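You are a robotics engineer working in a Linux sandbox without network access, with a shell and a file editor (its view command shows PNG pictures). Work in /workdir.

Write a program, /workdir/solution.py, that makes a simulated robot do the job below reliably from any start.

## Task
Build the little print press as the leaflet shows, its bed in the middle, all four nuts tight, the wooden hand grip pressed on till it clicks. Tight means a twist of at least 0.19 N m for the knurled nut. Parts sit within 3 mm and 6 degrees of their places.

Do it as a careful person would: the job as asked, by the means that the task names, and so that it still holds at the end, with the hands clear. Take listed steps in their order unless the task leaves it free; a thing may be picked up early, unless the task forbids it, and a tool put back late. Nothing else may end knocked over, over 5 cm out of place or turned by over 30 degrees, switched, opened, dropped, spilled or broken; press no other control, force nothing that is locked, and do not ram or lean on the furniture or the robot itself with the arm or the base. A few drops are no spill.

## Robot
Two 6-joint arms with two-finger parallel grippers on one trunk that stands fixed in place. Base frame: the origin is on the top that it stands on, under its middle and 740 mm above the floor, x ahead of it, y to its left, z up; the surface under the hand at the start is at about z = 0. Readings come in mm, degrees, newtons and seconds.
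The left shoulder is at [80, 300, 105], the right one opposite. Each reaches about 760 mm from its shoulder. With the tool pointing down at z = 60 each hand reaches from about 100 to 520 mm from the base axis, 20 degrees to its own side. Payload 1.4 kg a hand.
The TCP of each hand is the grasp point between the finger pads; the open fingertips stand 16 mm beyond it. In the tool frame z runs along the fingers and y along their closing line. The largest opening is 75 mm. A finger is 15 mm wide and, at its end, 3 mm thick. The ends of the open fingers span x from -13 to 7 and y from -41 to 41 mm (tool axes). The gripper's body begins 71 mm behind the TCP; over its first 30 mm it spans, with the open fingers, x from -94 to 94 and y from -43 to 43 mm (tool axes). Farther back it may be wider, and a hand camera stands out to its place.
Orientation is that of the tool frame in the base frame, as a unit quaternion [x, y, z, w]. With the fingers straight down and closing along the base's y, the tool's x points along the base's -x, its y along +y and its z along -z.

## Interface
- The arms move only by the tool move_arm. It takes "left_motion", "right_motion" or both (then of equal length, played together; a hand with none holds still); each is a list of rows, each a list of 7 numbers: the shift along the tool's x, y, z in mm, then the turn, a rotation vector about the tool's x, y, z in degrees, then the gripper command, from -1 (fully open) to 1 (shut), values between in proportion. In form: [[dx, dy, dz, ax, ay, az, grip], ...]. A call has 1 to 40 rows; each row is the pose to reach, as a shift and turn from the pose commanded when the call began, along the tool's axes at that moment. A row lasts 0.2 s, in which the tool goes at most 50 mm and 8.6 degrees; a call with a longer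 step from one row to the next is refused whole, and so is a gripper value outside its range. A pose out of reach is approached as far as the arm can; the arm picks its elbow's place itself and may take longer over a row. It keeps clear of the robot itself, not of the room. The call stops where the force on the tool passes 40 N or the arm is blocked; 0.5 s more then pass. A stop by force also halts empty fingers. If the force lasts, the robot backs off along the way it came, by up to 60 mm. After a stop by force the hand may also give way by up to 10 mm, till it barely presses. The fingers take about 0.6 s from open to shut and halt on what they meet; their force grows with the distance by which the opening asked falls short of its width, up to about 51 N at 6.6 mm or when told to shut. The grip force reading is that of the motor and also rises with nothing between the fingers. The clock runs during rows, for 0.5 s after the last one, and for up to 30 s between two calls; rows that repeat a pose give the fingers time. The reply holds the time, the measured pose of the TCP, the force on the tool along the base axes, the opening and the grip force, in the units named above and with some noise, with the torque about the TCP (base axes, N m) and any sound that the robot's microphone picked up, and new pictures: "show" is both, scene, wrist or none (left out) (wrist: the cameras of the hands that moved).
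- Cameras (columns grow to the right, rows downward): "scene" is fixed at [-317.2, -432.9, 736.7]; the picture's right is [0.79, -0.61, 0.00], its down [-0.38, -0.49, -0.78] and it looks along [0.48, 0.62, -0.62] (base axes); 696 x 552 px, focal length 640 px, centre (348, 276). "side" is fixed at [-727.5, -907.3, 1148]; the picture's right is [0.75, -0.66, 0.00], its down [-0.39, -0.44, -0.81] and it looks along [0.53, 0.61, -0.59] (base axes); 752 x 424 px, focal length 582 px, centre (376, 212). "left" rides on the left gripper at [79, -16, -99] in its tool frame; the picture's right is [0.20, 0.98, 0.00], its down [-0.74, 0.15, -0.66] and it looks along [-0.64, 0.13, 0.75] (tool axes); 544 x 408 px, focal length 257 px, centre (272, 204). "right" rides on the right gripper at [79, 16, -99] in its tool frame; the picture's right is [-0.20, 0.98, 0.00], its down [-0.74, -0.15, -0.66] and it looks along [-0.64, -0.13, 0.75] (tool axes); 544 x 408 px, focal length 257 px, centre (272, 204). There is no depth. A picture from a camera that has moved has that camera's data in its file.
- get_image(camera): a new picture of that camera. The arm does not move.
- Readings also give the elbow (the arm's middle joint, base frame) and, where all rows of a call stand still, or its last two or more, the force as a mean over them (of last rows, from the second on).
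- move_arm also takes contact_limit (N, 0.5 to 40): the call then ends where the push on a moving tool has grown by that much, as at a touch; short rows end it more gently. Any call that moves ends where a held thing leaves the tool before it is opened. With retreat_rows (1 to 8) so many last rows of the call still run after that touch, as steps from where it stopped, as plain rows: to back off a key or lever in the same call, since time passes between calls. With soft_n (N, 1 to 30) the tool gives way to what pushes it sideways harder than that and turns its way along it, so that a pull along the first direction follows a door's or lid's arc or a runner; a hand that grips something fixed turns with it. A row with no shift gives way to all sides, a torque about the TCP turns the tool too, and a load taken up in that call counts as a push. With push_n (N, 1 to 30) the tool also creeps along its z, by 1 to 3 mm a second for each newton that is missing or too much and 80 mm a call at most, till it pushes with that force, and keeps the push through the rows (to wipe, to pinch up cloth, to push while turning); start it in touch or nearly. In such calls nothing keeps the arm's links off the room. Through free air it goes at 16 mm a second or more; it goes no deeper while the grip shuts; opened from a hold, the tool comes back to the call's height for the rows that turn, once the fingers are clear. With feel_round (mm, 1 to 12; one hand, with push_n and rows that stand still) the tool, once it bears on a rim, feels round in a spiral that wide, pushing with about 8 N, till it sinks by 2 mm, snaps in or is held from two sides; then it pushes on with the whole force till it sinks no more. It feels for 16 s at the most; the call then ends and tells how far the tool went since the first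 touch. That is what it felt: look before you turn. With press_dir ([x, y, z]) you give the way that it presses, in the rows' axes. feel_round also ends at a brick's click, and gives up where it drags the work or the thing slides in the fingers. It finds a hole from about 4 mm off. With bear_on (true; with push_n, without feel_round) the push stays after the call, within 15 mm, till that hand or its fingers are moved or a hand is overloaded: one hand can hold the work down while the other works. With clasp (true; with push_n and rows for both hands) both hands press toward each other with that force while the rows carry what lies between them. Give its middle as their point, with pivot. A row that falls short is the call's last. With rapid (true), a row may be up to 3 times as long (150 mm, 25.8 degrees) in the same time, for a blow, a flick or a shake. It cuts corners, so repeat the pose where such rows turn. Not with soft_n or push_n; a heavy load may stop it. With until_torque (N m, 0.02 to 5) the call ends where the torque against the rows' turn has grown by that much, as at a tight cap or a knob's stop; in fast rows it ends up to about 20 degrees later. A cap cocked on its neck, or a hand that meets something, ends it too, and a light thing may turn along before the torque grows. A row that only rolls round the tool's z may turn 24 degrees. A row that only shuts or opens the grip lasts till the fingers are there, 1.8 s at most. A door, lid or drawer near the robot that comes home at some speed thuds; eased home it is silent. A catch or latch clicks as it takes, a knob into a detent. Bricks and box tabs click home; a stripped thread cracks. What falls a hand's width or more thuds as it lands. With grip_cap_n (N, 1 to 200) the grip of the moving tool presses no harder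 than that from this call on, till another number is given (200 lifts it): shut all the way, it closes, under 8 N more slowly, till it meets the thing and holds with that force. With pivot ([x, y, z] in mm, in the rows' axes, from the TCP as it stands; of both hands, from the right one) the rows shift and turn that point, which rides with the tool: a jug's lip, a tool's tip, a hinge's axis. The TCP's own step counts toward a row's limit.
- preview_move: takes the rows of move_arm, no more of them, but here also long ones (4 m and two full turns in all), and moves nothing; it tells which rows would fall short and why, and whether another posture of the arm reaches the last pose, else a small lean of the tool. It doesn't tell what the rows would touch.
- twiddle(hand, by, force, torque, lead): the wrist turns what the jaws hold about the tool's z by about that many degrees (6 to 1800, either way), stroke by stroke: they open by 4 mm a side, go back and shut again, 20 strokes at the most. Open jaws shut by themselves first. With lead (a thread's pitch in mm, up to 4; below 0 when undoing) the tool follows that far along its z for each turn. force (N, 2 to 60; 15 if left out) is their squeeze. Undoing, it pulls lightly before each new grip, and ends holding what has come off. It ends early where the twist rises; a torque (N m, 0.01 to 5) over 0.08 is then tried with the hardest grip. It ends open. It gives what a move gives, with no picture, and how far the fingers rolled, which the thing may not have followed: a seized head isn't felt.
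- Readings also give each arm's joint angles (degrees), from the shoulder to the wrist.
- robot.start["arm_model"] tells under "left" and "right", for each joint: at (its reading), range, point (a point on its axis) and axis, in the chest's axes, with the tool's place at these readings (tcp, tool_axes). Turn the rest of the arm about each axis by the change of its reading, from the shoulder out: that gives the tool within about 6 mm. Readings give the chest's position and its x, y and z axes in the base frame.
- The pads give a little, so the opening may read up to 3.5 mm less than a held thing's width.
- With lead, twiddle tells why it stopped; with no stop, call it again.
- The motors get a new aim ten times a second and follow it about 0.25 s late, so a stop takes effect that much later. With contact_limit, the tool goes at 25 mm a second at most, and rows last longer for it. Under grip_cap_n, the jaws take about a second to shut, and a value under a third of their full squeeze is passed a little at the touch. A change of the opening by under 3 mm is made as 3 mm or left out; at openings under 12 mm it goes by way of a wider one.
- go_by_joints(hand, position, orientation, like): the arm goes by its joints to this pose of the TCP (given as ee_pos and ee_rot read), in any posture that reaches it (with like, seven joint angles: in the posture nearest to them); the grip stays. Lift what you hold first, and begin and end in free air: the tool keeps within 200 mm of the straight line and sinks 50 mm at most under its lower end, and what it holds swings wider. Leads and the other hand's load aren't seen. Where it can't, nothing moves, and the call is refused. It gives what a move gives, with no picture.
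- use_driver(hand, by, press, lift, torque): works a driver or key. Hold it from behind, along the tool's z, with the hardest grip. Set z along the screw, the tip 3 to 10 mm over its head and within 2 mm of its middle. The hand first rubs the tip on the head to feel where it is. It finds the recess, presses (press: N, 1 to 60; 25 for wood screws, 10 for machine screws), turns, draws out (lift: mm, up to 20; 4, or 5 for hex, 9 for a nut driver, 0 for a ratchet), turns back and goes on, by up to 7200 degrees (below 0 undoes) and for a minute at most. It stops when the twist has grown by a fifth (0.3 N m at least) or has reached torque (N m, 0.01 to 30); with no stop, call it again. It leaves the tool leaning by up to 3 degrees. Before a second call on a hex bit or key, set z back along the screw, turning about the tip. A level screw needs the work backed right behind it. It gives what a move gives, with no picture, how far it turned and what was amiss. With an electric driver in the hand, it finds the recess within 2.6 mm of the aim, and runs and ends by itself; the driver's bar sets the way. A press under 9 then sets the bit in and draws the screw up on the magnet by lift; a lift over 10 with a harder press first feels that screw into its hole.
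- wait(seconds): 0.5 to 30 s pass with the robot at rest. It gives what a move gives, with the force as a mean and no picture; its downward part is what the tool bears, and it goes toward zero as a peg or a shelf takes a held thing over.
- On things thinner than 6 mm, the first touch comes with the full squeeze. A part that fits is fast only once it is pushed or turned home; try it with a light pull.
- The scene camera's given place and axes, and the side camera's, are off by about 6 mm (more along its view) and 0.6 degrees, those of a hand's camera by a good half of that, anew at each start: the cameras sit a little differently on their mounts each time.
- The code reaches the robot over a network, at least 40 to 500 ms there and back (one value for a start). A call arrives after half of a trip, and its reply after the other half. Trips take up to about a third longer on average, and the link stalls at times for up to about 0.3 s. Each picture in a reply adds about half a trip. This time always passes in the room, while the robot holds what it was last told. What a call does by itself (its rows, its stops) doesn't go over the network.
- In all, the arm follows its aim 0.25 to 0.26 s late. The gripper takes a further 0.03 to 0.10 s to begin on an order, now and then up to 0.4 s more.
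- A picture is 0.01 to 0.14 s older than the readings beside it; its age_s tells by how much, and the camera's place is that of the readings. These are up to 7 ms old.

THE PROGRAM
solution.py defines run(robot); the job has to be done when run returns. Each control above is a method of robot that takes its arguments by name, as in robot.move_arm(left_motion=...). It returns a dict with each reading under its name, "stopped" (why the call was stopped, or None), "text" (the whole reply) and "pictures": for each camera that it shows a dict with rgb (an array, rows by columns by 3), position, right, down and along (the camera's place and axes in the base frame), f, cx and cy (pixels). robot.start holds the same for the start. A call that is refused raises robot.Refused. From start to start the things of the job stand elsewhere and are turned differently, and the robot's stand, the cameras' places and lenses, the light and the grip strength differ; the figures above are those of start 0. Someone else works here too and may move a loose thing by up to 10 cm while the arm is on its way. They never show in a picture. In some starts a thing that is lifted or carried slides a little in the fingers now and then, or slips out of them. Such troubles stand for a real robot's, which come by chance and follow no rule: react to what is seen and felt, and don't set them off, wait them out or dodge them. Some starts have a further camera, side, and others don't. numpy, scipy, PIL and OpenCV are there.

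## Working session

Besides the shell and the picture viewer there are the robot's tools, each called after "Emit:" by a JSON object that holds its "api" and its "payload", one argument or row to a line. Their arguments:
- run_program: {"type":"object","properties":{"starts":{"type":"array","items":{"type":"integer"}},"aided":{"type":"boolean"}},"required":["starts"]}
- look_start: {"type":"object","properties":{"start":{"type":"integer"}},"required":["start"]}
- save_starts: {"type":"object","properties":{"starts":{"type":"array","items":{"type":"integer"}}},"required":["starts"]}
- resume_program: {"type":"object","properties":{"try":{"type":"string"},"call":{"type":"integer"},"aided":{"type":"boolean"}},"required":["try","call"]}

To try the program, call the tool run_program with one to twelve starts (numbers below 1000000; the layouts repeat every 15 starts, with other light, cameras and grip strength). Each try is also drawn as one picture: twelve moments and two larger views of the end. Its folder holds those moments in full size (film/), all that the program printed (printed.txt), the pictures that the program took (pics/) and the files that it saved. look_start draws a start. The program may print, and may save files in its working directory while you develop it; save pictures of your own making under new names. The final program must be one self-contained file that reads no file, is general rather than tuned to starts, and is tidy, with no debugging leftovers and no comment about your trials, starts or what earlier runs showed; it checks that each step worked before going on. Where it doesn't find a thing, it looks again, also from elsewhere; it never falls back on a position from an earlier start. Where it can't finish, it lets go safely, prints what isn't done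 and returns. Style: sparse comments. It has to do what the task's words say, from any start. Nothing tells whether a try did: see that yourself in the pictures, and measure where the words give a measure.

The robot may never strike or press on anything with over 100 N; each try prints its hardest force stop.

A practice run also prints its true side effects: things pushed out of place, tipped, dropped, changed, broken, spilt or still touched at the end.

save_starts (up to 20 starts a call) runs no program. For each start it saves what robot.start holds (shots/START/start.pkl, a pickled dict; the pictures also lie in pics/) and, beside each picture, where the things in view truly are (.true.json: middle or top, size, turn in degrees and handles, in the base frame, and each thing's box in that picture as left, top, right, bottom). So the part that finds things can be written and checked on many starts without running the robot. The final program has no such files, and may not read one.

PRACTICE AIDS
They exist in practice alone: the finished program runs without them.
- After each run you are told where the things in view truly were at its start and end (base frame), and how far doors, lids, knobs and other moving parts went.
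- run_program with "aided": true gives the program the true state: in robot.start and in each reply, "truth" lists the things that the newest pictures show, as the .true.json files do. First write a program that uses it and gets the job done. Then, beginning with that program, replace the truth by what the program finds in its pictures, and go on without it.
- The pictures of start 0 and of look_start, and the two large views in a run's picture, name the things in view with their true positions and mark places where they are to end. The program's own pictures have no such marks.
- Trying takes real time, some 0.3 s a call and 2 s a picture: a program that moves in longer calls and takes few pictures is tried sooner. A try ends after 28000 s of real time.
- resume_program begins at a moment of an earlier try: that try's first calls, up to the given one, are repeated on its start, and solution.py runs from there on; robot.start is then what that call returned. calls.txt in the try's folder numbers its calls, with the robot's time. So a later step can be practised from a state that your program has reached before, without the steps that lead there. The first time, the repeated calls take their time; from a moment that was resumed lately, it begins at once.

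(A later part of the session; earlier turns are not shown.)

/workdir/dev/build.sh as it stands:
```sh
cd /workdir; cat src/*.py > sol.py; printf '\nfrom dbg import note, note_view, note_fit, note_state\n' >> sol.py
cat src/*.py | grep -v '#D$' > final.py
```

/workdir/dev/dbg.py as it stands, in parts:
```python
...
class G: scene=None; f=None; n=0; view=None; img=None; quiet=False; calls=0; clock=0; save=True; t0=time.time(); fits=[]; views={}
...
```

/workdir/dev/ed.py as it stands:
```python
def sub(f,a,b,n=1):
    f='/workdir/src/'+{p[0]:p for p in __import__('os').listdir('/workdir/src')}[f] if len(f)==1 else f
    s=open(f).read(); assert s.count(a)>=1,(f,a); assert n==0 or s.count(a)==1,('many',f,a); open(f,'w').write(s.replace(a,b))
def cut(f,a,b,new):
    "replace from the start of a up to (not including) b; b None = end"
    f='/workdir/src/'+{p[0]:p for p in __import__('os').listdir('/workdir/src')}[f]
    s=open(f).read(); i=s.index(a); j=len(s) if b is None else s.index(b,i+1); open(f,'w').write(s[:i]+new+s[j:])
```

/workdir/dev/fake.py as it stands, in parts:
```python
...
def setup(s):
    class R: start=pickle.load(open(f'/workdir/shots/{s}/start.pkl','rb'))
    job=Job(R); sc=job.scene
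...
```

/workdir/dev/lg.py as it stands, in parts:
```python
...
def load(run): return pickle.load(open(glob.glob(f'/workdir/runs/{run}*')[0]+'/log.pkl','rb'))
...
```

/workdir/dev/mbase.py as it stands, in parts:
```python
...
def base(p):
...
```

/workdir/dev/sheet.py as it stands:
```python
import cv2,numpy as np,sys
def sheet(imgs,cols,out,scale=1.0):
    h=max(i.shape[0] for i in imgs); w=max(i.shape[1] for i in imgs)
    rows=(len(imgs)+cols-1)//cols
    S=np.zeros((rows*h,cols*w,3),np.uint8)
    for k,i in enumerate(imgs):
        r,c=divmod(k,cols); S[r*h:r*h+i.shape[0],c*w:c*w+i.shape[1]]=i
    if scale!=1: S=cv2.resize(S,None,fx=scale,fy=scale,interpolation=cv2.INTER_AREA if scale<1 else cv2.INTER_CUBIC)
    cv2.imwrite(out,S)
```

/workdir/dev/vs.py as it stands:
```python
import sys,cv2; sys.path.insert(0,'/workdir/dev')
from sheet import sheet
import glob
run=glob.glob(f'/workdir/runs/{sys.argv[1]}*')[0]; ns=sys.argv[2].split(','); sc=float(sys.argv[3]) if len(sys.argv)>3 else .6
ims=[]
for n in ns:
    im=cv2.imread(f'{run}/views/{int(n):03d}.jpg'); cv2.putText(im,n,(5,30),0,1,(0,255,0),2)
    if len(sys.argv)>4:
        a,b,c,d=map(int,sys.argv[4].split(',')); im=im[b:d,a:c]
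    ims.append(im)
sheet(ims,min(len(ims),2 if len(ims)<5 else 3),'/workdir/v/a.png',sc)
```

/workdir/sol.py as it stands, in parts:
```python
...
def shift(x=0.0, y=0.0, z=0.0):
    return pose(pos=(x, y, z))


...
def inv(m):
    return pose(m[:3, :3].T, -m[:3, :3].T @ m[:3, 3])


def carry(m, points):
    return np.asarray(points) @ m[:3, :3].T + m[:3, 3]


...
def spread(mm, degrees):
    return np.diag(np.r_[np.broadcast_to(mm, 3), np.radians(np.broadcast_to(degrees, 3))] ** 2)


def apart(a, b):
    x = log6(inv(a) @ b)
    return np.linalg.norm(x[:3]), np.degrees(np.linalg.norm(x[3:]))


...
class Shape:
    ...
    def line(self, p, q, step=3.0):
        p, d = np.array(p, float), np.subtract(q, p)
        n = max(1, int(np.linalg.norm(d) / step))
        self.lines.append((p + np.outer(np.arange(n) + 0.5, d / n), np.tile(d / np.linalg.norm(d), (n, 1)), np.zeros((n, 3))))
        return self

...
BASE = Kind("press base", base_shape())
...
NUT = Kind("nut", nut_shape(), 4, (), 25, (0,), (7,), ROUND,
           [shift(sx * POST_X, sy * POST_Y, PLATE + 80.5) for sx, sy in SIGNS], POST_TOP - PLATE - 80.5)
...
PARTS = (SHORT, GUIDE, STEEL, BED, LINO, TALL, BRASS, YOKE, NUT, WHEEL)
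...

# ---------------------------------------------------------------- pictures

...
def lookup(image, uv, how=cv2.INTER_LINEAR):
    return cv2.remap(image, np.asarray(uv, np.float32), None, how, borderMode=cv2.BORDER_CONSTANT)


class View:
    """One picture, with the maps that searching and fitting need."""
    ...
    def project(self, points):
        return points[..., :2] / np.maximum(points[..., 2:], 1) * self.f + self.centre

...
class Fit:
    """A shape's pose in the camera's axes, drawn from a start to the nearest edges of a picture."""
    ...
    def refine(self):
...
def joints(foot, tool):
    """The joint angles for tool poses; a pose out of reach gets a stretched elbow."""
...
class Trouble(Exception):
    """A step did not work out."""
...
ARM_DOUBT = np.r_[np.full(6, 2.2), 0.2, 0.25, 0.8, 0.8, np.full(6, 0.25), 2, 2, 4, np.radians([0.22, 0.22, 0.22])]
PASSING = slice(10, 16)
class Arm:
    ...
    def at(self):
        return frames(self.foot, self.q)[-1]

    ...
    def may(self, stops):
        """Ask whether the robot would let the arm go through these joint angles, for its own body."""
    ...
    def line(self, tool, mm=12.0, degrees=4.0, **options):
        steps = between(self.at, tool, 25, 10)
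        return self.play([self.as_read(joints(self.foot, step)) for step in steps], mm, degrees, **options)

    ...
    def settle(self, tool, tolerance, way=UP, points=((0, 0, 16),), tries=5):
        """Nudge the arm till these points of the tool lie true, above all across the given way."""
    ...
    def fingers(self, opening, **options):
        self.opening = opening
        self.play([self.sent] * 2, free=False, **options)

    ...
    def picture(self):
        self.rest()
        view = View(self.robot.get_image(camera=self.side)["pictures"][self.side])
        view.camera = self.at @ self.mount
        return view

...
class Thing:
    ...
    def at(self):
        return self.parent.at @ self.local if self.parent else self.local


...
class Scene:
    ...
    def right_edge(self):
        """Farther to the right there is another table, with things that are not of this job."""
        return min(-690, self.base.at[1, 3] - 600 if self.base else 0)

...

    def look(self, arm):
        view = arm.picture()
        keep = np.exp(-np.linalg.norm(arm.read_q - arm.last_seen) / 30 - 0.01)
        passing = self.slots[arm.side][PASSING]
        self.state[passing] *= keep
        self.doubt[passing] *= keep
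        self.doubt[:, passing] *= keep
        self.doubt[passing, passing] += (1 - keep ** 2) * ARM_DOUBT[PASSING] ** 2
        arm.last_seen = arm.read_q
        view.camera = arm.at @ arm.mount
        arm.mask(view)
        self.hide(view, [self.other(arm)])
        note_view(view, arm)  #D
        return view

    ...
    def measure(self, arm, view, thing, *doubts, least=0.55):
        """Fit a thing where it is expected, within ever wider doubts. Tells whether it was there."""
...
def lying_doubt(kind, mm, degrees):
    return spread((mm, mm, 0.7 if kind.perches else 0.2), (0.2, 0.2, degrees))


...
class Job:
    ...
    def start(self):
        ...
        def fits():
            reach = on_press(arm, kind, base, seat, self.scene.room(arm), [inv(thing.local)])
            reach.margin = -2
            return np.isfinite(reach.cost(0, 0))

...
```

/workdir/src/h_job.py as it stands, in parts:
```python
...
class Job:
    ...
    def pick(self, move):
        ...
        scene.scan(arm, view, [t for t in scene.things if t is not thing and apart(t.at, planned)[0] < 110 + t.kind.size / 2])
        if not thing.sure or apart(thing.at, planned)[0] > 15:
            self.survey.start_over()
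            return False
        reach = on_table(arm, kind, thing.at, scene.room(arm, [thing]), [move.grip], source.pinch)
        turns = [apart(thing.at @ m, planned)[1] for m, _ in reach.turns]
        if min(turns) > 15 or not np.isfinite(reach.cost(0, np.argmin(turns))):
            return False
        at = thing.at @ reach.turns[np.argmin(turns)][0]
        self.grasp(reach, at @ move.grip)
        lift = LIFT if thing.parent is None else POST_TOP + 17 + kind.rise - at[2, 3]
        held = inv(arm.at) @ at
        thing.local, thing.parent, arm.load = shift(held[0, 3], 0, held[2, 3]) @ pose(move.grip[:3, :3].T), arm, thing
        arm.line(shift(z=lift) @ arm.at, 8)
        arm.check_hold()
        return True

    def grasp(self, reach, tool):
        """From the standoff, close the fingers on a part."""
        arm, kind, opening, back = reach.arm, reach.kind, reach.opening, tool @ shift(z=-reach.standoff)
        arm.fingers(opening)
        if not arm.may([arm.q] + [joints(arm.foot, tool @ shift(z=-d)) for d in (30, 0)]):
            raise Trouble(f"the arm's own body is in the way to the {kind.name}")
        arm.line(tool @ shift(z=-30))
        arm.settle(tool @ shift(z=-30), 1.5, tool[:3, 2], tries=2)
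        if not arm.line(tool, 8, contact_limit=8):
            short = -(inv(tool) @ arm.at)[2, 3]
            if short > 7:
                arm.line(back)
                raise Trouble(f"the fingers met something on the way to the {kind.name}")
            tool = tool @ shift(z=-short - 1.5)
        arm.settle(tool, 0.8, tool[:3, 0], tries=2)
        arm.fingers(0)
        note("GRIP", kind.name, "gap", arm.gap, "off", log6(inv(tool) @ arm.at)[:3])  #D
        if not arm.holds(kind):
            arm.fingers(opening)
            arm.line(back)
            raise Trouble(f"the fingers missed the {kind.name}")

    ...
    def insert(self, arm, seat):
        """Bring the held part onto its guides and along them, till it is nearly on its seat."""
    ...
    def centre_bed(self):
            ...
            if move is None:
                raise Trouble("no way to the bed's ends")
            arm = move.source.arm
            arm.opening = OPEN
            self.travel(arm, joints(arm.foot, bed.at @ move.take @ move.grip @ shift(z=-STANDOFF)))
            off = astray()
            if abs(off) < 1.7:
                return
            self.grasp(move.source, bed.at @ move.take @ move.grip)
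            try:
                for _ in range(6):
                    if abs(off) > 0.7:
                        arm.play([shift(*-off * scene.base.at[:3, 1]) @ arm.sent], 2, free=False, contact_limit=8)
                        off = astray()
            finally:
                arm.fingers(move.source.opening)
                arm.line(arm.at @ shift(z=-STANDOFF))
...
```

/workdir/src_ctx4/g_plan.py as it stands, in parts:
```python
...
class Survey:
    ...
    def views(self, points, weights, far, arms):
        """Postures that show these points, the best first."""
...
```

View /workdir/v/a.png

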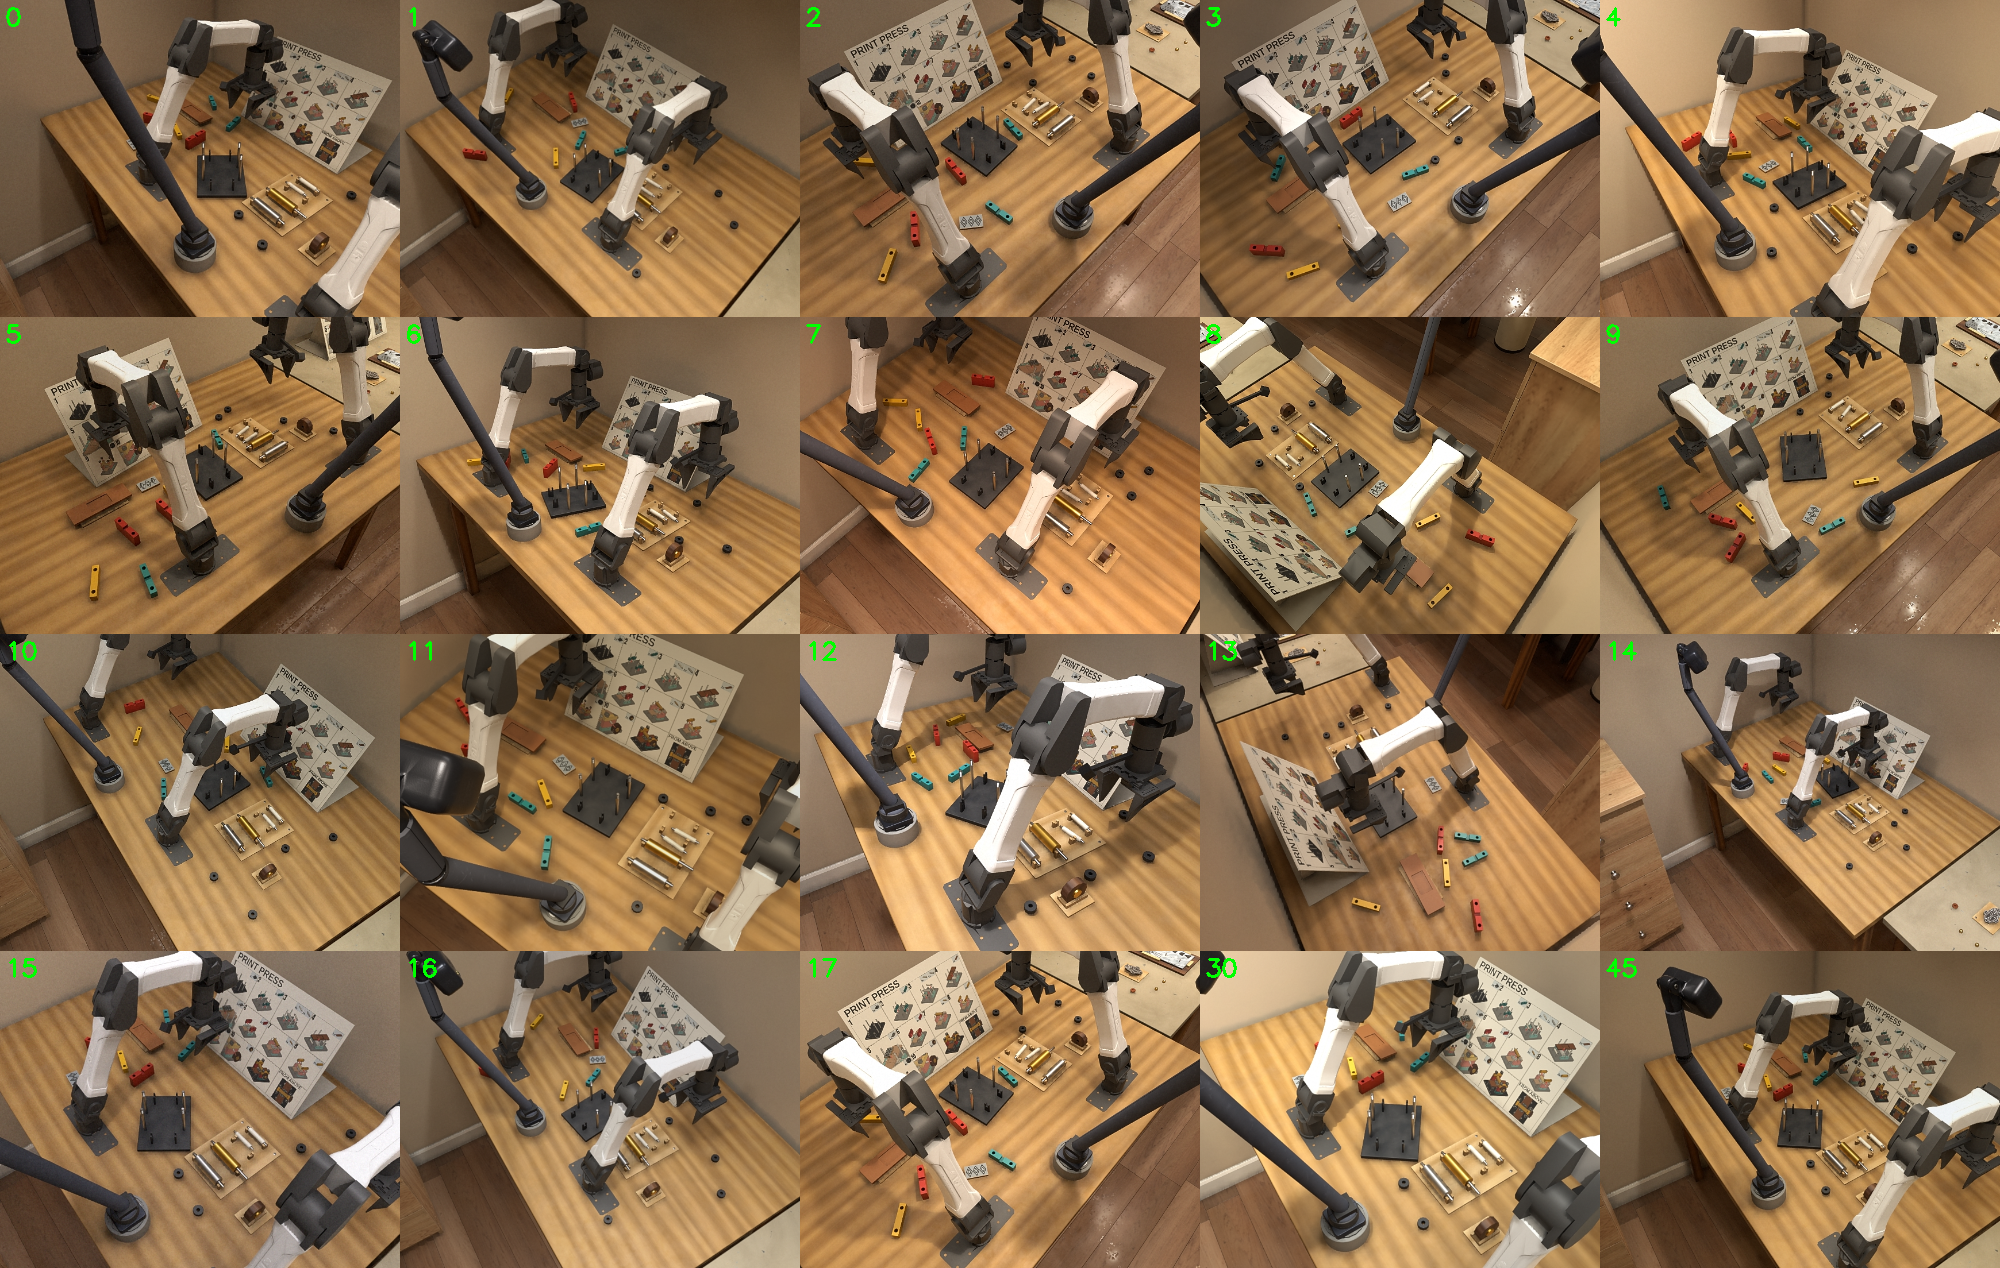

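```bash
cd /workdir && head -c 500 shots/5/pics/000_scene.true.json; echo; python - <<'E'
import pickle,sys,json,numpy as np,cv2
sys.path[:0]=['.','dev']
from sol import *
from sheet import sheet
ims=[]
for s in (5,13,8,14,9,2):
    st=pickle.load(open(f'shots/{s}/start.pkl','rb')); v=View(st['pictures']['scene'])
    T=json.load(open(f'shots/{s}/pics/000_scene.true.json'))
    T=T if isinstance(T,list) else T['things']
    br=[t for t in T if 'brass' in t['name']][0]; c=[x for k,x in br.items() if 'middle' in k][0]
    xs,ys=np.meshgrid(np.arange(900,-300,-3.),np.arange(c[1]+100,c[1]-700,-3.),indexing='ij')
    uv=v.project(carry(inv(v.camera),np.c_[xs.ravel(),ys.ravel(),0*xs.ravel()])).reshape(*xs.shape,2)
    im=lookup(v.rgb,uv)[...,::-1].astype('u1').copy()
    for d in range(0,700,100): cv2.line(im,((100+d)//3,0),((100+d)//3,400),(0,255,0),1)
    for x in (700,0): cv2.line(im,(0,(900-x)//3),(300,(900-x)//3),(255,255,0),1)
    cv2.putText(im,f'{s} {c}',(5,20),0,.45,(0,0,255),1); ims.append(im)
sheet(ims,6,'v/a.png',1.0)
E
```

```text
{"time_s": 0.0, "things": [{"name": "press base", "centre": [295.0, 100.0, 55.0], "size": [140.0, 180.0, 109.0], "yaw": -90.0, "tilt": 0, "foot_top_z": [0.0, 109.0], "box": [322, 201, 423, 321]}, {"name": "short bearing block", "centre": [385.0, -18.0, 11.0], "size": [16.0, 80.0, 22.0], "yaw": 68.0, "tilt": 0, "foot_top_z": [0.0, 22.0], "box": [367, 195, 389, 232]}, {"name": "short bearing block", "centre": [95.0, 426.0, 11.0], "size": [16.0, 80.0, 22.0], "yaw": -103.0, "tilt": 0, "foot_top_z": Traceback (most recent call last):
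  File "<stdin>", line 10, in <module>
IndexError: list index out of range
```

```bash
cd /workdir && python - <<'E'
import pickle,sys,json,numpy as np,cv2
sys.path[:0]=['.','dev']
from sol import *
from sheet import sheet
ims=[]
for s in (5,13,8,14,9,2):
    st=pickle.load(open(f'shots/{s}/start.pkl','rb')); v=View(st['pictures']['scene'])
    T=json.load(open(f'shots/{s}/pics/000_scene.true.json'))['things']
    c=[t for t in T if 'brass' in t['name']][0]['centre']
    xs,ys=np.meshgrid(np.arange(900,-300,-3.),np.arange(c[1]+100,c[1]-700,-3.),indexing='ij')
    uv=v.project(carry(inv(v.camera),np.c_[xs.ravel(),ys.ravel(),0*xs.ravel()])).reshape(*xs.shape,2)
    im=lookup(v.rgb,uv)[...,::-1].astype('u1').copy()
    for d in range(0,700,100): cv2.line(im,((100+d)//3,0),((100+d)//3,400),(0,255,0),1)
    for x in (700,0): cv2.line(im,(0,(900-x)//3),(300,(900-x)//3),(255,255,0),1)
    cv2.putText(im,f'{s} {c}',(5,20),0,.45,(0,0,255),1); ims.append(im)
sheet(ims,6,'v/a.png',1.0); print('ok')
E
```

```text
ok
```

View /workdir/v/a.png

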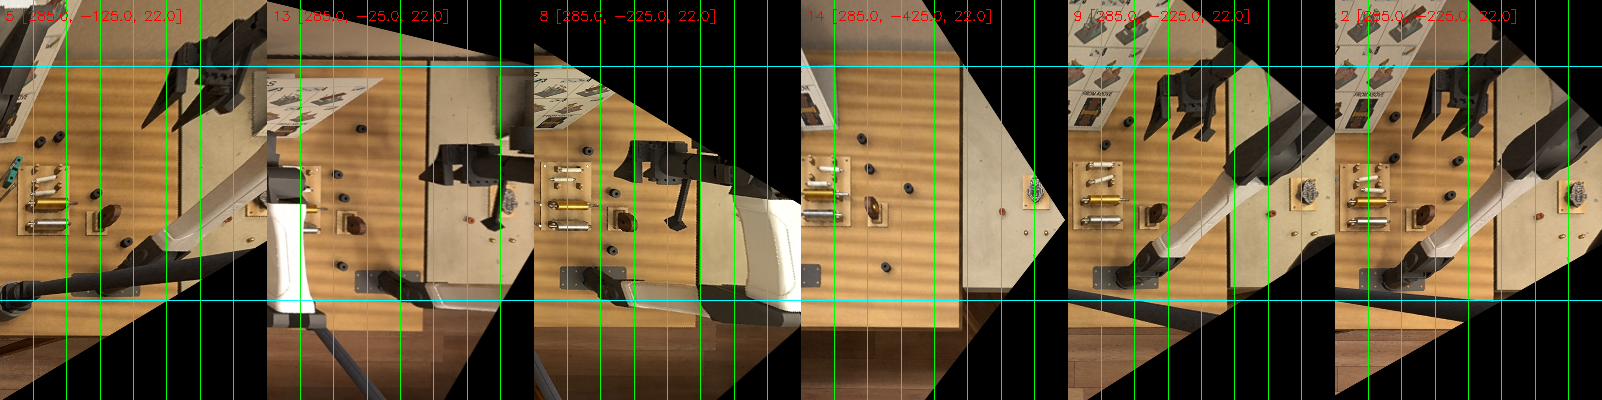

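```bash
cd /workdir && cat > /tmp/nr.py <<'E'
import pickle,sys,glob,numpy as np
sys.path[:0]=['/workdir','/workdir/dev']
import dbg; dbg.G.quiet=True
from sol import *
np.set_printoptions(precision=1,suppress=True,linewidth=200)
C={k.name:k for k in (BASE,)+PARTS}
for run in sys.argv[1:]:
    d=glob.glob(f'/workdir/runs/{run}*')[0]
    L=pickle.load(open(d+'/log.pkl','rb')); views,kept=pickle.load(open(d+'/fits.pkl','rb'))
    out={'post':[],'held':[],'table':[]}
    for n,tag,name,q,seen,cam,e in kept:
        if name!='nut' or tag!='measure' or q<.7 or not e['own']: continue
        V=views[n]; at=cam@seen
        what='held' if e['held'] else 'post' if at[2,3]>60 else 'table'
        if what=='table' and np.linalg.norm(seen[:3,3])>225: continue
        view=View(L[V['call']][2]['pictures'][V['side']]); view.camera=cam
        view.free=np.unpackbits(V['free'])[:view.free.size].reshape(view.free.shape)
        others=[((C[k[1]].shape if k[0]=='shape' else C[k[1]].stand),a) for k,a in e['others'] if k]
        ray=inv(seen)[:3,3]; far=np.linalg.norm(ray); ray/=far
        doubt=spread(.5,.3); doubt[:3,:3]+=np.outer(ray,ray)*25**2
        f=Fit(view,NUT.shape,seen,doubt,others,0,seen); f.refine()
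        sd=np.sqrt(np.r_[ray,0,0,0]@np.linalg.inv(f.info+np.linalg.inv(doubt))@np.r_[ray,0,0,0])
        out[what].append((far,np.linalg.norm(f.seen[:3,3])-far,sd))
    for k,v in out.items():
        v=np.array(v)
        if len(v): print(run,k,len(v),'far %.0f shift mean %.1f sd %.1f claimed %.1f'%(v[:,0].mean(),v[:,1].mean(),v[:,1].std(),v[:,2].mean()), v[:,1] if k=='table' else '')
E
OMP_NUM_THREADS=1 python /tmp/nr.py 030_start60 030_start61 030_start62 030_start63 030_start66 030_start67
```

```text
030_start60 post 21 far 156 shift mean -0.8 sd 0.5 claimed 1.0 
030_start60 held 9 far 149 shift mean 0.3 sd 0.3 claimed 1.0 
030_start60 table 13 far 210 shift mean 5.0 sd 4.9 claimed 1.8 [-5.  -1.2 -2.4  3.4  3.9 10.6 10.1  5.9  9.4  6.5  6.3 11.1  6.3]
030_start61 post 40 far 155 shift mean -1.1 sd 1.0 claimed 1.0 
030_start61 held 17 far 149 shift mean 0.3 sd 0.6 claimed 1.0 
030_start61 table 4 far 207 shift mean -1.8 sd 2.7 claimed 1.7 [-0.5  0.5 -0.9 -6.3]
030_start62 post 40 far 148 shift mean -1.0 sd 1.3 claimed 0.9 
030_start62 held 16 far 141 shift mean -0.1 sd 0.7 claimed 0.8 
030_start62 table 5 far 202 shift mean -0.9 sd 0.6 claimed 1.4 [-1.  -0.1 -1.7 -0.4 -1.4]
030_start63 post 42 far 145 shift mean -0.9 sd 0.7 claimed 0.9 
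030_start63 held 18 far 141 shift mean 0.6 sd 1.1 claimed 0.9 
030_start63 table 5 far 205 shift mean -1.8 sd 1.9 claimed 1.5 [-2.4 -3.6 -3.8 -0.3  1.1]
030_start66 post 39 far 149 shift mean -1.3 sd 0.9 claimed 1.0 
030_start66 held 14 far 144 shift mean 1.2 sd 0.5 claimed 0.9 
030_start66 table 5 far 208 shift mean 0.0 sd 0.4 claimed 1.7 [-0.5 -0.3  0.5  0.5 -0.2]
030_start67 post 40 far 149 shift mean -1.0 sd 0.4 claimed 0.9 
030_start67 held 32 far 144 shift mean 1.7 sd 1.2 claimed 0.9 
030_start67 table 4 far 210 shift mean 0.7 sd 2.3 claimed 1.8 [ 1.3  1.1 -2.9  3.4]
```

```bash
cd /workdir && cat dev/ed.py && python - <<'E'
import sys; sys.path.insert(0,'dev')
from ed import *
sub('f','''        return min(-690, self.base.at[1, 3] - 600 if self.base else 0)''','''        return self.base.at[1, 3] - 630 if self.base else -690''')
sub('f','''    def look(self, arm):
        view = arm.picture()''','''    def look(self, arm, mistrust=0.0):
        view = arm.picture()''')
sub('f','''(1 - keep ** 2) * ARM_DOUBT[PASSING] ** 2''','''(1 - keep ** 2 + mistrust ** 2) * ARM_DOUBT[PASSING] ** 2''')
sub('h','''        at = thing.at @ reach.turns[np.argmin(turns)][0]
        self.grasp(reach, at @ move.grip)
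''','''        take = reach.turns[np.argmin(turns)][0]
        self.grasp(reach, thing, take @ move.grip)
        at = thing.at @ take
''')
cut('h','''    def grasp(self, reach, tool):''','''        if not arm.line(tool, 8, contact_limit=8):''','''    def grasp(self, reach, thing, grip):
        """From the standoff, close the fingers on a part; grip is the tool's pose in its axes."""
        arm, kind, opening, tool = reach.arm, reach.kind, reach.opening, thing.at @ grip
        small = kind.size < 78 and thing.parent is None
        back, near = tool @ shift(z=-reach.standoff), shift(z=-22 if small else -30)
        arm.fingers(opening)
        if not arm.may([arm.q] + [joints(arm.foot, tool @ step) for step in (near, np.eye(4))]):
            raise Trouble(f"the arm's own body is in the way to the {kind.name}")
        arm.line(tool @ near)
        # A small part shows its distance only from close by, but then better than the arm's readings do.
        if small and self.scene.measure(arm, self.scene.look(arm, mistrust=3), thing, lying_doubt(kind, 10, 3)):
            if np.any(np.greater(apart(tool, thing.at @ grip), (30, 12))):
                arm.line(arm.at @ shift(z=-30))
                raise Trouble(f"the {kind.name} is not where it was")
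            tool = thing.at @ grip
            back = tool @ shift(z=-reach.standoff)
        arm.settle(tool @ near, 1.5, tool[:3, 2], tries=2)
''')
sub('h','''self.grasp(move.source, bed.at @ move.take @ move.grip)''','''self.grasp(move.source, bed, move.take @ move.grip)''')
E
sh dev/build.sh; grep -n "def grasp" -A36 src/h_job.py; ls runs/030_start60/states | tr '\n' ' '; echo /workdir/runs/030_start60/states/827.pkl > dev/resume.txt
```

```text
def sub(f,a,b,n=1):
    f='/workdir/src/'+{p[0]:p for p in __import__('os').listdir('/workdir/src')}[f] if len(f)==1 else f
    s=open(f).read(); assert s.count(a)>=1,(f,a); assert n==0 or s.count(a)==1,('many',f,a); open(f,'w').write(s.replace(a,b))
def cut(f,a,b,new):
    "replace from the start of a up to (not including) b; b None = end"
    f='/workdir/src/'+{p[0]:p for p in __import__('os').listdir('/workdir/src')}[f]
    s=open(f).read(); i=s.index(a); j=len(s) if b is None else s.index(b,i+1); open(f,'w').write(s[:i]+new+s[j:])
158:    def grasp(self, reach, thing, grip):
159-        """From the standoff, close the fingers on a part; grip is the tool's pose in its axes."""
160-        arm, kind, opening, tool = reach.arm, reach.kind, reach.opening, thing.at @ grip
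161-        small = kind.size < 78 and thing.parent is None
162-        back, near = tool @ shift(z=-reach.standoff), shift(z=-22 if small else -30)
163-        arm.fingers(opening)
164-        if not arm.may([arm.q] + [joints(arm.foot, tool @ step) for step in (near, np.eye(4))]):
165-            raise Trouble(f"the arm's own body is in the way to the {kind.name}")
166-        arm.line(tool @ near)
167-        # A small part shows its distance only from close by, but then better than the arm's readings do.
168-        if small and self.scene.measure(arm, self.scene.look(arm, mistrust=3), thing, lying_doubt(kind, 10, 3)):
169-            if np.any(np.greater(apart(tool, thing.at @ grip), (30, 12))):
170-                arm.line(arm.at @ shift(z=-30))
171-                raise Trouble(f"the {kind.name} is not where it was")
172-            tool = thing.at @ grip
173-            back = tool @ shift(z=-reach.standoff)
174-        arm.settle(tool @ near, 1.5, tool[:3, 2], tries=2)
175-        if not arm.line(tool, 8, contact_limit=8):
176-            short = -(inv(tool) @ arm.at)[2, 3]
177-            if short > 7:
178-                arm.line(back)
179-                raise Trouble(f"the fingers met something on the way to the {kind.name}")
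180-            tool = tool @ shift(z=-short - 1.5)
181-        arm.settle(tool, 0.8, tool[:3, 0], tries=2)
182-        arm.fingers(0)
183-        note("GRIP", kind.name, "gap", arm.gap, "off", log6(inv(tool) @ arm.at)[:3])  #D
184-        if not arm.holds(kind):
185-            arm.fingers(opening)
186-            arm.line(back)
187-            raise Trouble(f"the fingers missed the {kind.name}")
188-
189-    def let_go(self, arm, parent, local):
190-        thing, arm.load = arm.load, None
191-        thing.parent, thing.local = parent, local
192-        arm.fingers(min(OPEN, thing.kind.width + 7))
193-
194-    def put_down(self, goal, put):
1000.pkl 1060.pkl 1120.pkl 114.pkl 1144.pkl 1152.pkl 1169.pkl 1173.pkl 1181.pkl 1189.pkl 1197.pkl 1205.pkl 1213.pkl 1231.pkl 1235.pkl 1243.pkl 1251.pkl 1259.pkl 1267.pkl 1281.pkl 145.pkl 181.pkl 212.pkl 242.pkl 275.pkl 304.pkl 334.pkl 355.pkl 396.pkl 426.pkl 459.pkl 483.pkl 517.pkl 545.pkl 626.pkl 63.pkl 655.pkl 738.pkl 766.pkl 827.pkl 841.pkl 845.pkl 856.pkl 870.pkl 881.pkl 893.pkl 907.pkl 922.pkl 93.pkl 936.pkl 940.pkl 
```

Emit:
{"api": "resume_program", "payload": {
  "try": "030_start60",
  "call": 827
}}

```text
start 60: the program ran to its end; ended at 3567 s after 1369 calls; force stops 0; side effects: none; picture: runs/031_start60/film.png
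truly, at the start (base frame, mm): press base middle [228.0, 177.0, 55.0], turned -38.0 degrees; short bearing block middle [472.0, 516.0, 11.0], turned -27.0 degrees; short bearing block middle [438.0, 357.0, 11.0], turned 109.0 degrees; tall bearing block middle [223.0, 540.0, 19.0], turned 27.0 degrees; tall bearing block middle [268.0, 354.0, 19.0], turned 97.0 degrees; yoke middle [313.0, 669.0, 10.0], turned -159.0 degrees; yoke middle [255.0, 443.0, 10.0], turned -19.0 degrees; plain steel roller middle [225.0, -15.0, 22.0], turned 90.0 degrees; brass drive roller middle [285.0, -25.0, 22.0], turned 90.0 degrees; white guide roller middle [358.0, 1.0, 11.0], turned 54.0 degrees; white guide roller middle [390.0, -15.0, 21.0], turned 90.0 degrees; press bed middle [370.0, 510.0, 17.0], turned 0.0 degrees; lino block middle [106.0, 473.0, 4.0], turned -6.0 degrees; knurled nut middle [600.0, -161.0, 8.0], turned -23.0 degrees; knurled nut middle [143.0, -82.0, 8.0], turned 162.0 degrees; knurled nut middle [461.0, -111.0, 8.0], turned -164.0 degrees
truly, at the end (base frame, mm): press base middle [228.0, 177.0, 55.0], turned -37.0 degrees; short bearing block middle [188.0, 209.0, 25.0], turned 143.0 degrees; short bearing block middle [270.0, 145.0, 25.0], turned -38.0 degrees; tall bearing block middle [187.0, 209.0, 55.0], turned 143.0 degrees; tall bearing block middle [270.0, 145.0, 55.0], turned -38.0 degrees; yoke middle [187.0, 208.0, 85.0], turned 142.0 degrees; yoke middle [269.0, 145.0, 85.0], turned 142.0 degrees; plain steel roller middle [230.0, 177.0, 31.0], turned 92.0 degrees; brass drive roller middle [236.0, 171.0, 70.0], turned 97.0 degrees; white guide roller middle [268.0, 229.0, 38.0], turned 156.0 degrees; white guide roller middle [189.0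, 125.0, 38.0], turned 155.0 degrees; press bed middle [228.0, 177.0, 48.0], turned 142.0 degrees; lino block middle [229.0, 177.0, 53.0], turned 143.0 degrees; knurled nut middle [295.0, 93.0, 8.0], turned 99.0 degrees; knurled nut middle [252.0, 123.0, 102.0], turned 118.0 degrees; knurled nut middle [170.0, 186.0, 102.0], turned -112.0 degrees
Trouble: the base is not where it was.
Trouble: no press base found.
Trouble: no press base found.
Trouble: no press base found.
Trouble: no press base found.
Trouble: no press base found.
Trouble: no press base found.
Trouble: no press base found.
Trouble: no press base found.
Trouble: no press base found.
Trouble: no press base found.
Trouble: no press base found.
Trouble: no press base found.
```

```bash
cd /workdir && head -60 runs/031_start60/out.txt | cut -c1-170; grep "press base" runs/031_start60/out.txt | grep -v learn | sed -n 5,40p | cut -c1-150
```

```text
[827 0] stroke left 160 8.00
[831 1325] view 1 left tcp [238.88 120.14 137.41] gap 37.10 q [-40.  -4.  14.  74.   7. -76.]
[831 1325]    measure press base q 0.91 c 0.88 s 0.18 [214.3 174.   -0.5] yaw 143.1 far 263
[831 1325]    learn press base d [-1.06  0.38 -0.57] [ 0.05  0.23 -0.02] strain 0.8
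[831 1325]    measure nut q 0.94 c 0.85 s 0.99 [239.4 121.5  93.6] yaw 143.1 far 167
[831 1325]    learn nut d [ 0.41  0.11 -0.56] [-0.06  0.25 -0.03] strain 1.2
[834 1328] view 2 left tcp [238.15 120.59 117.87] gap 37.10 q [-40.  -4.  19.  70.   7. -76.]
[834 1328]    measure press base q 0.92 c 0.89 s 0.18 [213.7 174.7  -0.8] yaw 142.9 far 247
[834 1328]    learn press base d [-0.09  0.05 -0.62] [ 0.05  0.29 -0.18] strain 1.9
[834 1328]    measure nut q 0.90 c 0.74 s 0.94 [239.1 121.4  93.2] yaw 143.0 far 152
[834 1328]    learn nut d [-0.01  0.41 -0.26] [-0.17  0.16 -0.03] strain 0.3
[834 1328] left -1.42 True
[837 1331] T 0.01 9.50 [0.   0.41 0.55]
[842 1335] view 3 left tcp [238.9  120.68 142.05] gap 36.70 q [-40.  -4.  13.  74.   6. -69.]
[842 1335]    measure press base q 0.90 c 0.92 s 0.15 [213.5 174.4  -0.3] yaw 142.9 far 265
[842 1335]    learn press base d [-0.14  0.42  0.03] [ 0.1   0.03 -0.1 ] strain 0.2
[842 1335]    measure nut q 0.91 c 0.84 s 0.98 [239.1 121.3  93.3] yaw 142.9 far 170
[842 1335]    learn nut d [0.02 0.34 0.51] [-0.01  0.12 -0.03] strain 0.1
[842 1335] stroke left 160 8.00
[846 1341] view 4 left tcp [272.16 164.77 136.43] gap 36.70 q [-28.  -4.  15.  74.   7. -76.]
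[846 1341]    measure press base q 0.80 c 0.96 s 0.15 [214.5 175.2   0.1] yaw 143.2 far 245
[846 1341]    learn press base d [-0.41 -0.84  0.44] [-0.11  0.09  0.24] strain 0.8
[846 1341]    measure nut q 0.88 c 0.65 s 0.98 [272.9 166.6  93. ] yaw 143.1 far 167
[846 1341]    learn nut d [ 0.24  0.07 -0.67] [-0.21 -0.2   0.01] strain 0.6
[849 1344] view 5 left tcp [271.45 165.44 117.21] gap 36.70 q [-28.  -4.  19.  70.   7. -76.]
[849 1344]    measure press base q 0.88 c 0.93 s 0.15 [213.9 174.5  -0.1] yaw 143.0 far 227
[849 1344]    learn press base d [-0.49  0.24  0.16] [ 0.04 -0.06 -0.08] strain 0.4
[849 1344]    measure nut q 0.92 c 0.67 s 0.96 [273.  166.4  92.9] yaw 143.0 far 151
[849 1344]    learn nut d [0.16 0.08 0.01] [-0.12  0.14 -0.  ] strain 0.3
[849 1344] left -0.92 True
[854 1349] T 0.02 20.50 [0.   0.29 0.22 0.44 0.47]
[859 1353] view 6 left tcp [273.93 166.56 141.22] gap 37.10 q [-27.  -3.  13.  73.   6. -58.]
[859 1353]    measure press base q 0.95 c 0.83 s 0.13 [213.2 174.3  -0.3] yaw 142.7 far 244
[859 1353]    learn press base d [ 0.09  0.76 -0.05] [ 0.1  -0.16 -0.28] strain 0.8
[859 1353]    measure nut q 0.96 c 0.70 s 1.00 [273.1 166.   93. ] yaw 142.9 far 169
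[859 1353]    learn nut d [-0.07  0.19  0.36] [-0.04 -0.03 -0.02] strain 0.1
[859 1353] stroke left 170 10.00
[863 1359] view 7 left tcp [158.39 185.73 137.04] gap 37.10 q [-22. -25.  33.  81. -10. -72.]
[863 1359]    measure press base q 0.89 c 0.92 s 0.36 [214.  174.7   0.9] yaw 143.1 far 270
[863 1359]    learn press base d [-0.27 -0.08  1.11] [-0.04 -0.06  0.13] strain 1.0
[863 1359]    measure nut q 0.94 c 0.92 s 1.00 [156.3 183.8  95.7] yaw 143.0 far 168
[863 1359]    learn nut d [-0.07  0.34  0.56] [ 0.39 -0.18  0.04] strain 0.2
[867 1363] view 8 left tcp [157.12 186.01 119.14] gap 37.10 q [-22. -25.  37.  78. -10. -72.]
[867 1363]    measure press base q 0.94 c 0.95 s 0.34 [213.2 174.2  -0.3] yaw 142.8 far 254
[867 1363]    learn press base d [-0.14  0.72 -0.2 ] [ 0.04 -0.01 -0.14] strain 0.8
[867 1363]    measure nut q 0.98 c 0.91 s 1.00 [156.3 183.6  95.5] yaw 143.0 far 152
[867 1363]    learn nut d [-0.09  0.34  0.37] [ 0.4  -0.04  0.03] strain 0.3
[867 1363] left -0.22 True
[871 1367] T 0.01 9.50 [0.   0.59 0.54]
[876 1372] view 9 left tcp [157.7  183.45 141.72] gap 36.70 q [-24. -23.  31.  83. -10. -67.]
[876 1372]    measure press base q 0.89 c 0.82 s 0.40 [212.6 174.6   0. ] yaw 143.0 far 276
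[876 1372]    learn press base d [0.66 0.51 0.14] [ 0.02 -0.12  0.04] strain 0.5
[876 1372]    measure nut q 0.95 c 0.95 s 1.00 [156.1 183.5  95.5] yaw 143.0 far 174
[876 1372]    learn nut d [0.05 0.3  0.5 ] [ 0.34 -0.21  0.02] strain 0.2
[876 1372] PLAN nut right cost 1.59 from [ 582.03 -150.36   -0.  ] to [189.96 228.48  94.65] grip [-6.43  0.   24.08] 40.00 True 0 0
[882 1381] view 10 right tcp [ 528.65 -152.62   78.3 ] gap 74.90 q [ 19.  25.  -0.  25. -12.  14.]
[882 1381]    measure nut q 0.81 c 0.57 s 1.00 [ 584.3 -152.6   -8.3] yaw -0.1 far 210
[882 1381]    learn nut d [ 2.28 -2.19 -8.34] [-0.44  0.78 -0.06] strain 5.4
[887 1386] view 11 right tcp [ 561.76 -150.84   37.93] gap 39.00 q [ 18.  34.  -5.  21. -11.  13.]
[887 1386]    measure nut q 0.80 c 0.47 s 1.00 [ 587.3 -152.8   -4.7] yaw -0.4 far 163
[849 1344]    measure press base q 0.88 c 0.93 s 0.15 [213.9 174.5  -0.1] yaw 143.0 far 227
[859 1353]    measure press base q 0.95 c 0.83 s 0.13 [213.2 174.3  -0.3] yaw 142.7 far 244
[863 1359]    measure press base q 0.89 c 0.92 s 0.36 [214.  174.7   0.9] yaw 143.1 far 270
[867 1363]    measure press base q 0.94 c 0.95 s 0.34 [213.2 174.2  -0.3] yaw 142.8 far 254
[876 1372]    measure press base q 0.89 c 0.82 s 0.40 [212.6 174.6   0. ] yaw 143.0 far 276
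[895 1400]    measure press base q 0.89 c 0.29 s 0.07 [213.2 176.1   1. ] yaw 143.2 far 193
[898 1403]    measure press base q 0.96 c 0.47 s 0.06 [212.7 175.3   0.1] yaw 143.2 far 188
[907 1412]    measure press base q 0.97 c 0.57 s 0.07 [213.7 174.5   0.4] yaw 143.0 far 189
[916 1420]    measure press base q 0.94 c 0.51 s 0.07 [213.9 174.6   0.2] yaw 142.9 far 188
[924 1427]    measure press base q 0.88 c 0.25 s 0.05 [214.7 174.1   0.7] yaw 142.8 far 189
[930 1434]    measure press base q 0.00 c 0.00 s 0.00 [213.7 174.5   0.3] yaw 143.0 far 181
[980 1521]    anew press base q 0.65 c 0.74 s 0.30 [236.2 179.7 -10.9] yaw 53.5 far 536
[1000 1556] TROUBLE no press base found
[1060 1652] TROUBLE no press base found
[1112 1741]    anew press base q 0.52 c 0.43 s 0.44 [218.2 162.1 -19.3] yaw 53.3 far 420
[1112 1741]    anew press base q 0.25 c 0.06 s 0.33 [173.7 104.3   1.6] yaw 161.0 far 355
[1124 1762] TROUBLE no press base found
[1184 1859]    anew press base q 0.84 c 0.68 s 0.29 [224.2 166.2 -12.1] yaw 53.1 far 525
[1184 1859]    anew press base q 0.84 c 0.72 s 0.41 [213.6 173.9  -0.2] yaw 143.8 far 521
[1188 1868] TROUBLE no press base found
[1236 1942]    anew press base q 0.40 c 0.58 s 0.41 [229.9 149.6   5.5] yaw 50.7 far 434
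[1248 1966] TROUBLE no press base found
[1300 2055]    anew press base q 0.78 c 0.93 s 0.25 [224.8 166.6 -11.8] yaw 53.1 far 525
[1312 2078] TROUBLE no press base found
[1368 2168]    anew press base q 0.64 c 0.93 s 0.28 [234.5 180.7 -10.7] yaw 53.8 far 538
[1368 2168]    anew press base q 0.68 c 0.74 s 0.45 [223.5 186.6   1.9] yaw 143.8 far 532
[1374 2181] TROUBLE no press base found
[1416 2248]    anew press base q 0.57 c 0.74 s 0.33 [233.9 179.8 -10.4] yaw 54.1 far 537
[1432 2278] TROUBLE no press base found
[1484 2366]    anew press base q 0.79 c 0.93 s 0.17 [224.9 165.8 -11. ] yaw 53.3 far 523
[1496 2382] TROUBLE no press base found
[1556 2478] TROUBLE no press base found
[1604 2558]    anew press base q 0.83 c 0.71 s 0.45 [214.  173.7   1.3] yaw 143.8 far 515
[1604 2558]    anew press base q 0.73 c 0.78 s 0.16 [218.4 141.5   6.8] yaw 51.8 far 489
[1620 2580] TROUBLE no press base found
[1672 2669]    anew press base q 0.58 c 0.84 s 0.20 [224.3 168.2  -2.5] yaw 55.6 far 521
```

```bash
cd /workdir && awk -F'[][ ]' '$2>=887 && $2<=945' runs/031_start60/out.txt | grep -v "learn press" | cut -c1-170 | head -50; python dev/vs.py 031_start60 12,13,16,17 0.6
```

```text
[887 1386] view 11 right tcp [ 561.76 -150.84   37.93] gap 39.00 q [ 18.  34.  -5.  21. -11.  13.]
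[887 1386]    measure nut q 0.80 c 0.47 s 1.00 [ 587.3 -152.8   -4.7] yaw -0.4 far 163
[887 1386]    learn nut d [ 4.43 -1.92 -4.67] [ 1.18  0.01 -0.36] strain 2.1
[890 1391] GRIP nut gap 24.60 off [-1.78  1.28  0.85]
[895 1400] view 12 right tcp [189.71 221.17 144.39] gap 24.60 q [ 73.  35. -32.  46.   7.  -7.]
[895 1400]    measure press base q 0.89 c 0.29 s 0.07 [213.2 176.1   1. ] yaw 143.2 far 193
[895 1400]    measure nut q 0.79 c 0.51 s 0.66 [189.9 226.2 118.2] yaw 82.5 far 139
[895 1400]    learn nut d [ 1.86  0.3  -0.42] [ 0.02 -1.78 -0.01] strain 3.5
[898 1403] view 13 right tcp [189.77 224.86 140.3 ] gap 24.60 q [ 73.  36. -33.  45.   7.  -8.]
[898 1403]    measure press base q 0.96 c 0.47 s 0.06 [212.7 175.3   0.1] yaw 143.2 far 188
[898 1403]    measure nut q 0.77 c 0.46 s 0.65 [190.7 230.7 115.1] yaw 83.1 far 139
[898 1403]    learn nut d [ 1.07 -0.1  -0.35] [-0.37 -0.51  0.  ] strain 0.4
[904 1409]   stop right stopped in row 3 (right hand): the force on the tool changed by as much as was asked; the commanded pose now lies on the row's line, as far along 
[904 1409] peck nut miss 0.77 dist 15.55 aim 7.50 [-0.3 -1.  -0.9]
[907 1412] view 14 right tcp [190.6  224.5  140.98] gap 24.60 q [ 73.  37. -34.  47.   7.  -8.]
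[907 1412]    measure press base q 0.97 c 0.57 s 0.07 [213.7 174.5   0.4] yaw 143.0 far 189
[907 1412]    measure nut q 0.84 c 0.51 s 0.65 [190.9 232.  115.1] yaw 83.3 far 140
[907 1412]    learn nut d [ 2.23 -0.4  -0.7 ] [-0.04 -0.24  0.  ] strain 0.7
[913 1418]   stop right stopped in row 5 (right hand): the force on the tool changed by as much as was asked; the commanded pose now lies on the row's line, as far along 
[913 1418] peck nut miss 1.03 dist 14.27 aim 7.50 [-0.2 -1.2 -0.9]
[916 1420] view 15 right tcp [190.77 225.64 139.92] gap 24.60 q [ 73.  37. -35.  47.   7.  -8.]
[916 1420]    measure press base q 0.94 c 0.51 s 0.07 [213.9 174.6   0.2] yaw 142.9 far 188
[916 1420]    measure nut q 0.87 c 0.46 s 0.66 [190.7 232.  114.6] yaw 83.1 far 139
[916 1420]    learn nut d [ 0.47 -0.15 -0.25] [-0.45  0.46 -0.  ] strain 0.4
[921 1425]   stop right stopped in row 4 (right hand): the force on the tool changed by as much as was asked; the commanded pose now lies on the row's line, as far along 
[921 1425] peck nut miss 0.20 dist 15.08 aim 7.50 [-0.5 -1.7 -0.5]
[924 1427] view 16 right tcp [190.77 223.45 138.65] gap 24.60 q [ 73.  37. -35.  48.   7.  -8.]
[924 1427]    measure press base q 0.88 c 0.25 s 0.05 [214.7 174.1   0.7] yaw 142.8 far 189
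[924 1427]    measure nut q 0.79 c 0.50 s 0.66 [189.8 229.3 113. ] yaw 82.8 far 139
[924 1427]    learn nut d [ 0.02  0.09 -0.08] [ 0.02 -0.35  0.  ] strain 0.1
[927 1431] peck nut miss 0.54 dist 8.22 aim 7.50 [0.3 2.2 1.9]
[928 1433]   stop right stopped in row 1 (right hand): the force on the tool changed by as much as was asked; the commanded pose now lies on the row's line, as far along 
[930 1434] view 17 right tcp [190.59 221.63 127.95] gap 24.60 q [ 73.  37. -31.  45.   7.  -8.]
[930 1434]    measure press base q 0.00 c 0.00 s 0.00 [213.7 174.5   0.3] yaw 143.0 far 181
[931 1436] TROUBLE the base is not where it was
[935 1442] view 18 right tcp [285.96  84.09  61.42] gap 24.60 q [ 50.  29.  -6.  48.  36. -65.]
[935 1442]    measure nut q 0.81 c 0.11 s 0.66 [282.8  89.8  35.7] yaw 119.8 far 140
[935 1442]    learn nut d [ 0.8  -0.14 -0.4 ] [ 0.19 -2.22 -0.  ] strain 2.2
[937 1446]   stop right stopped in row 7 (right hand): the force on the tool changed by as much as was asked; the commanded pose now lies on the row's line, as far along 
```

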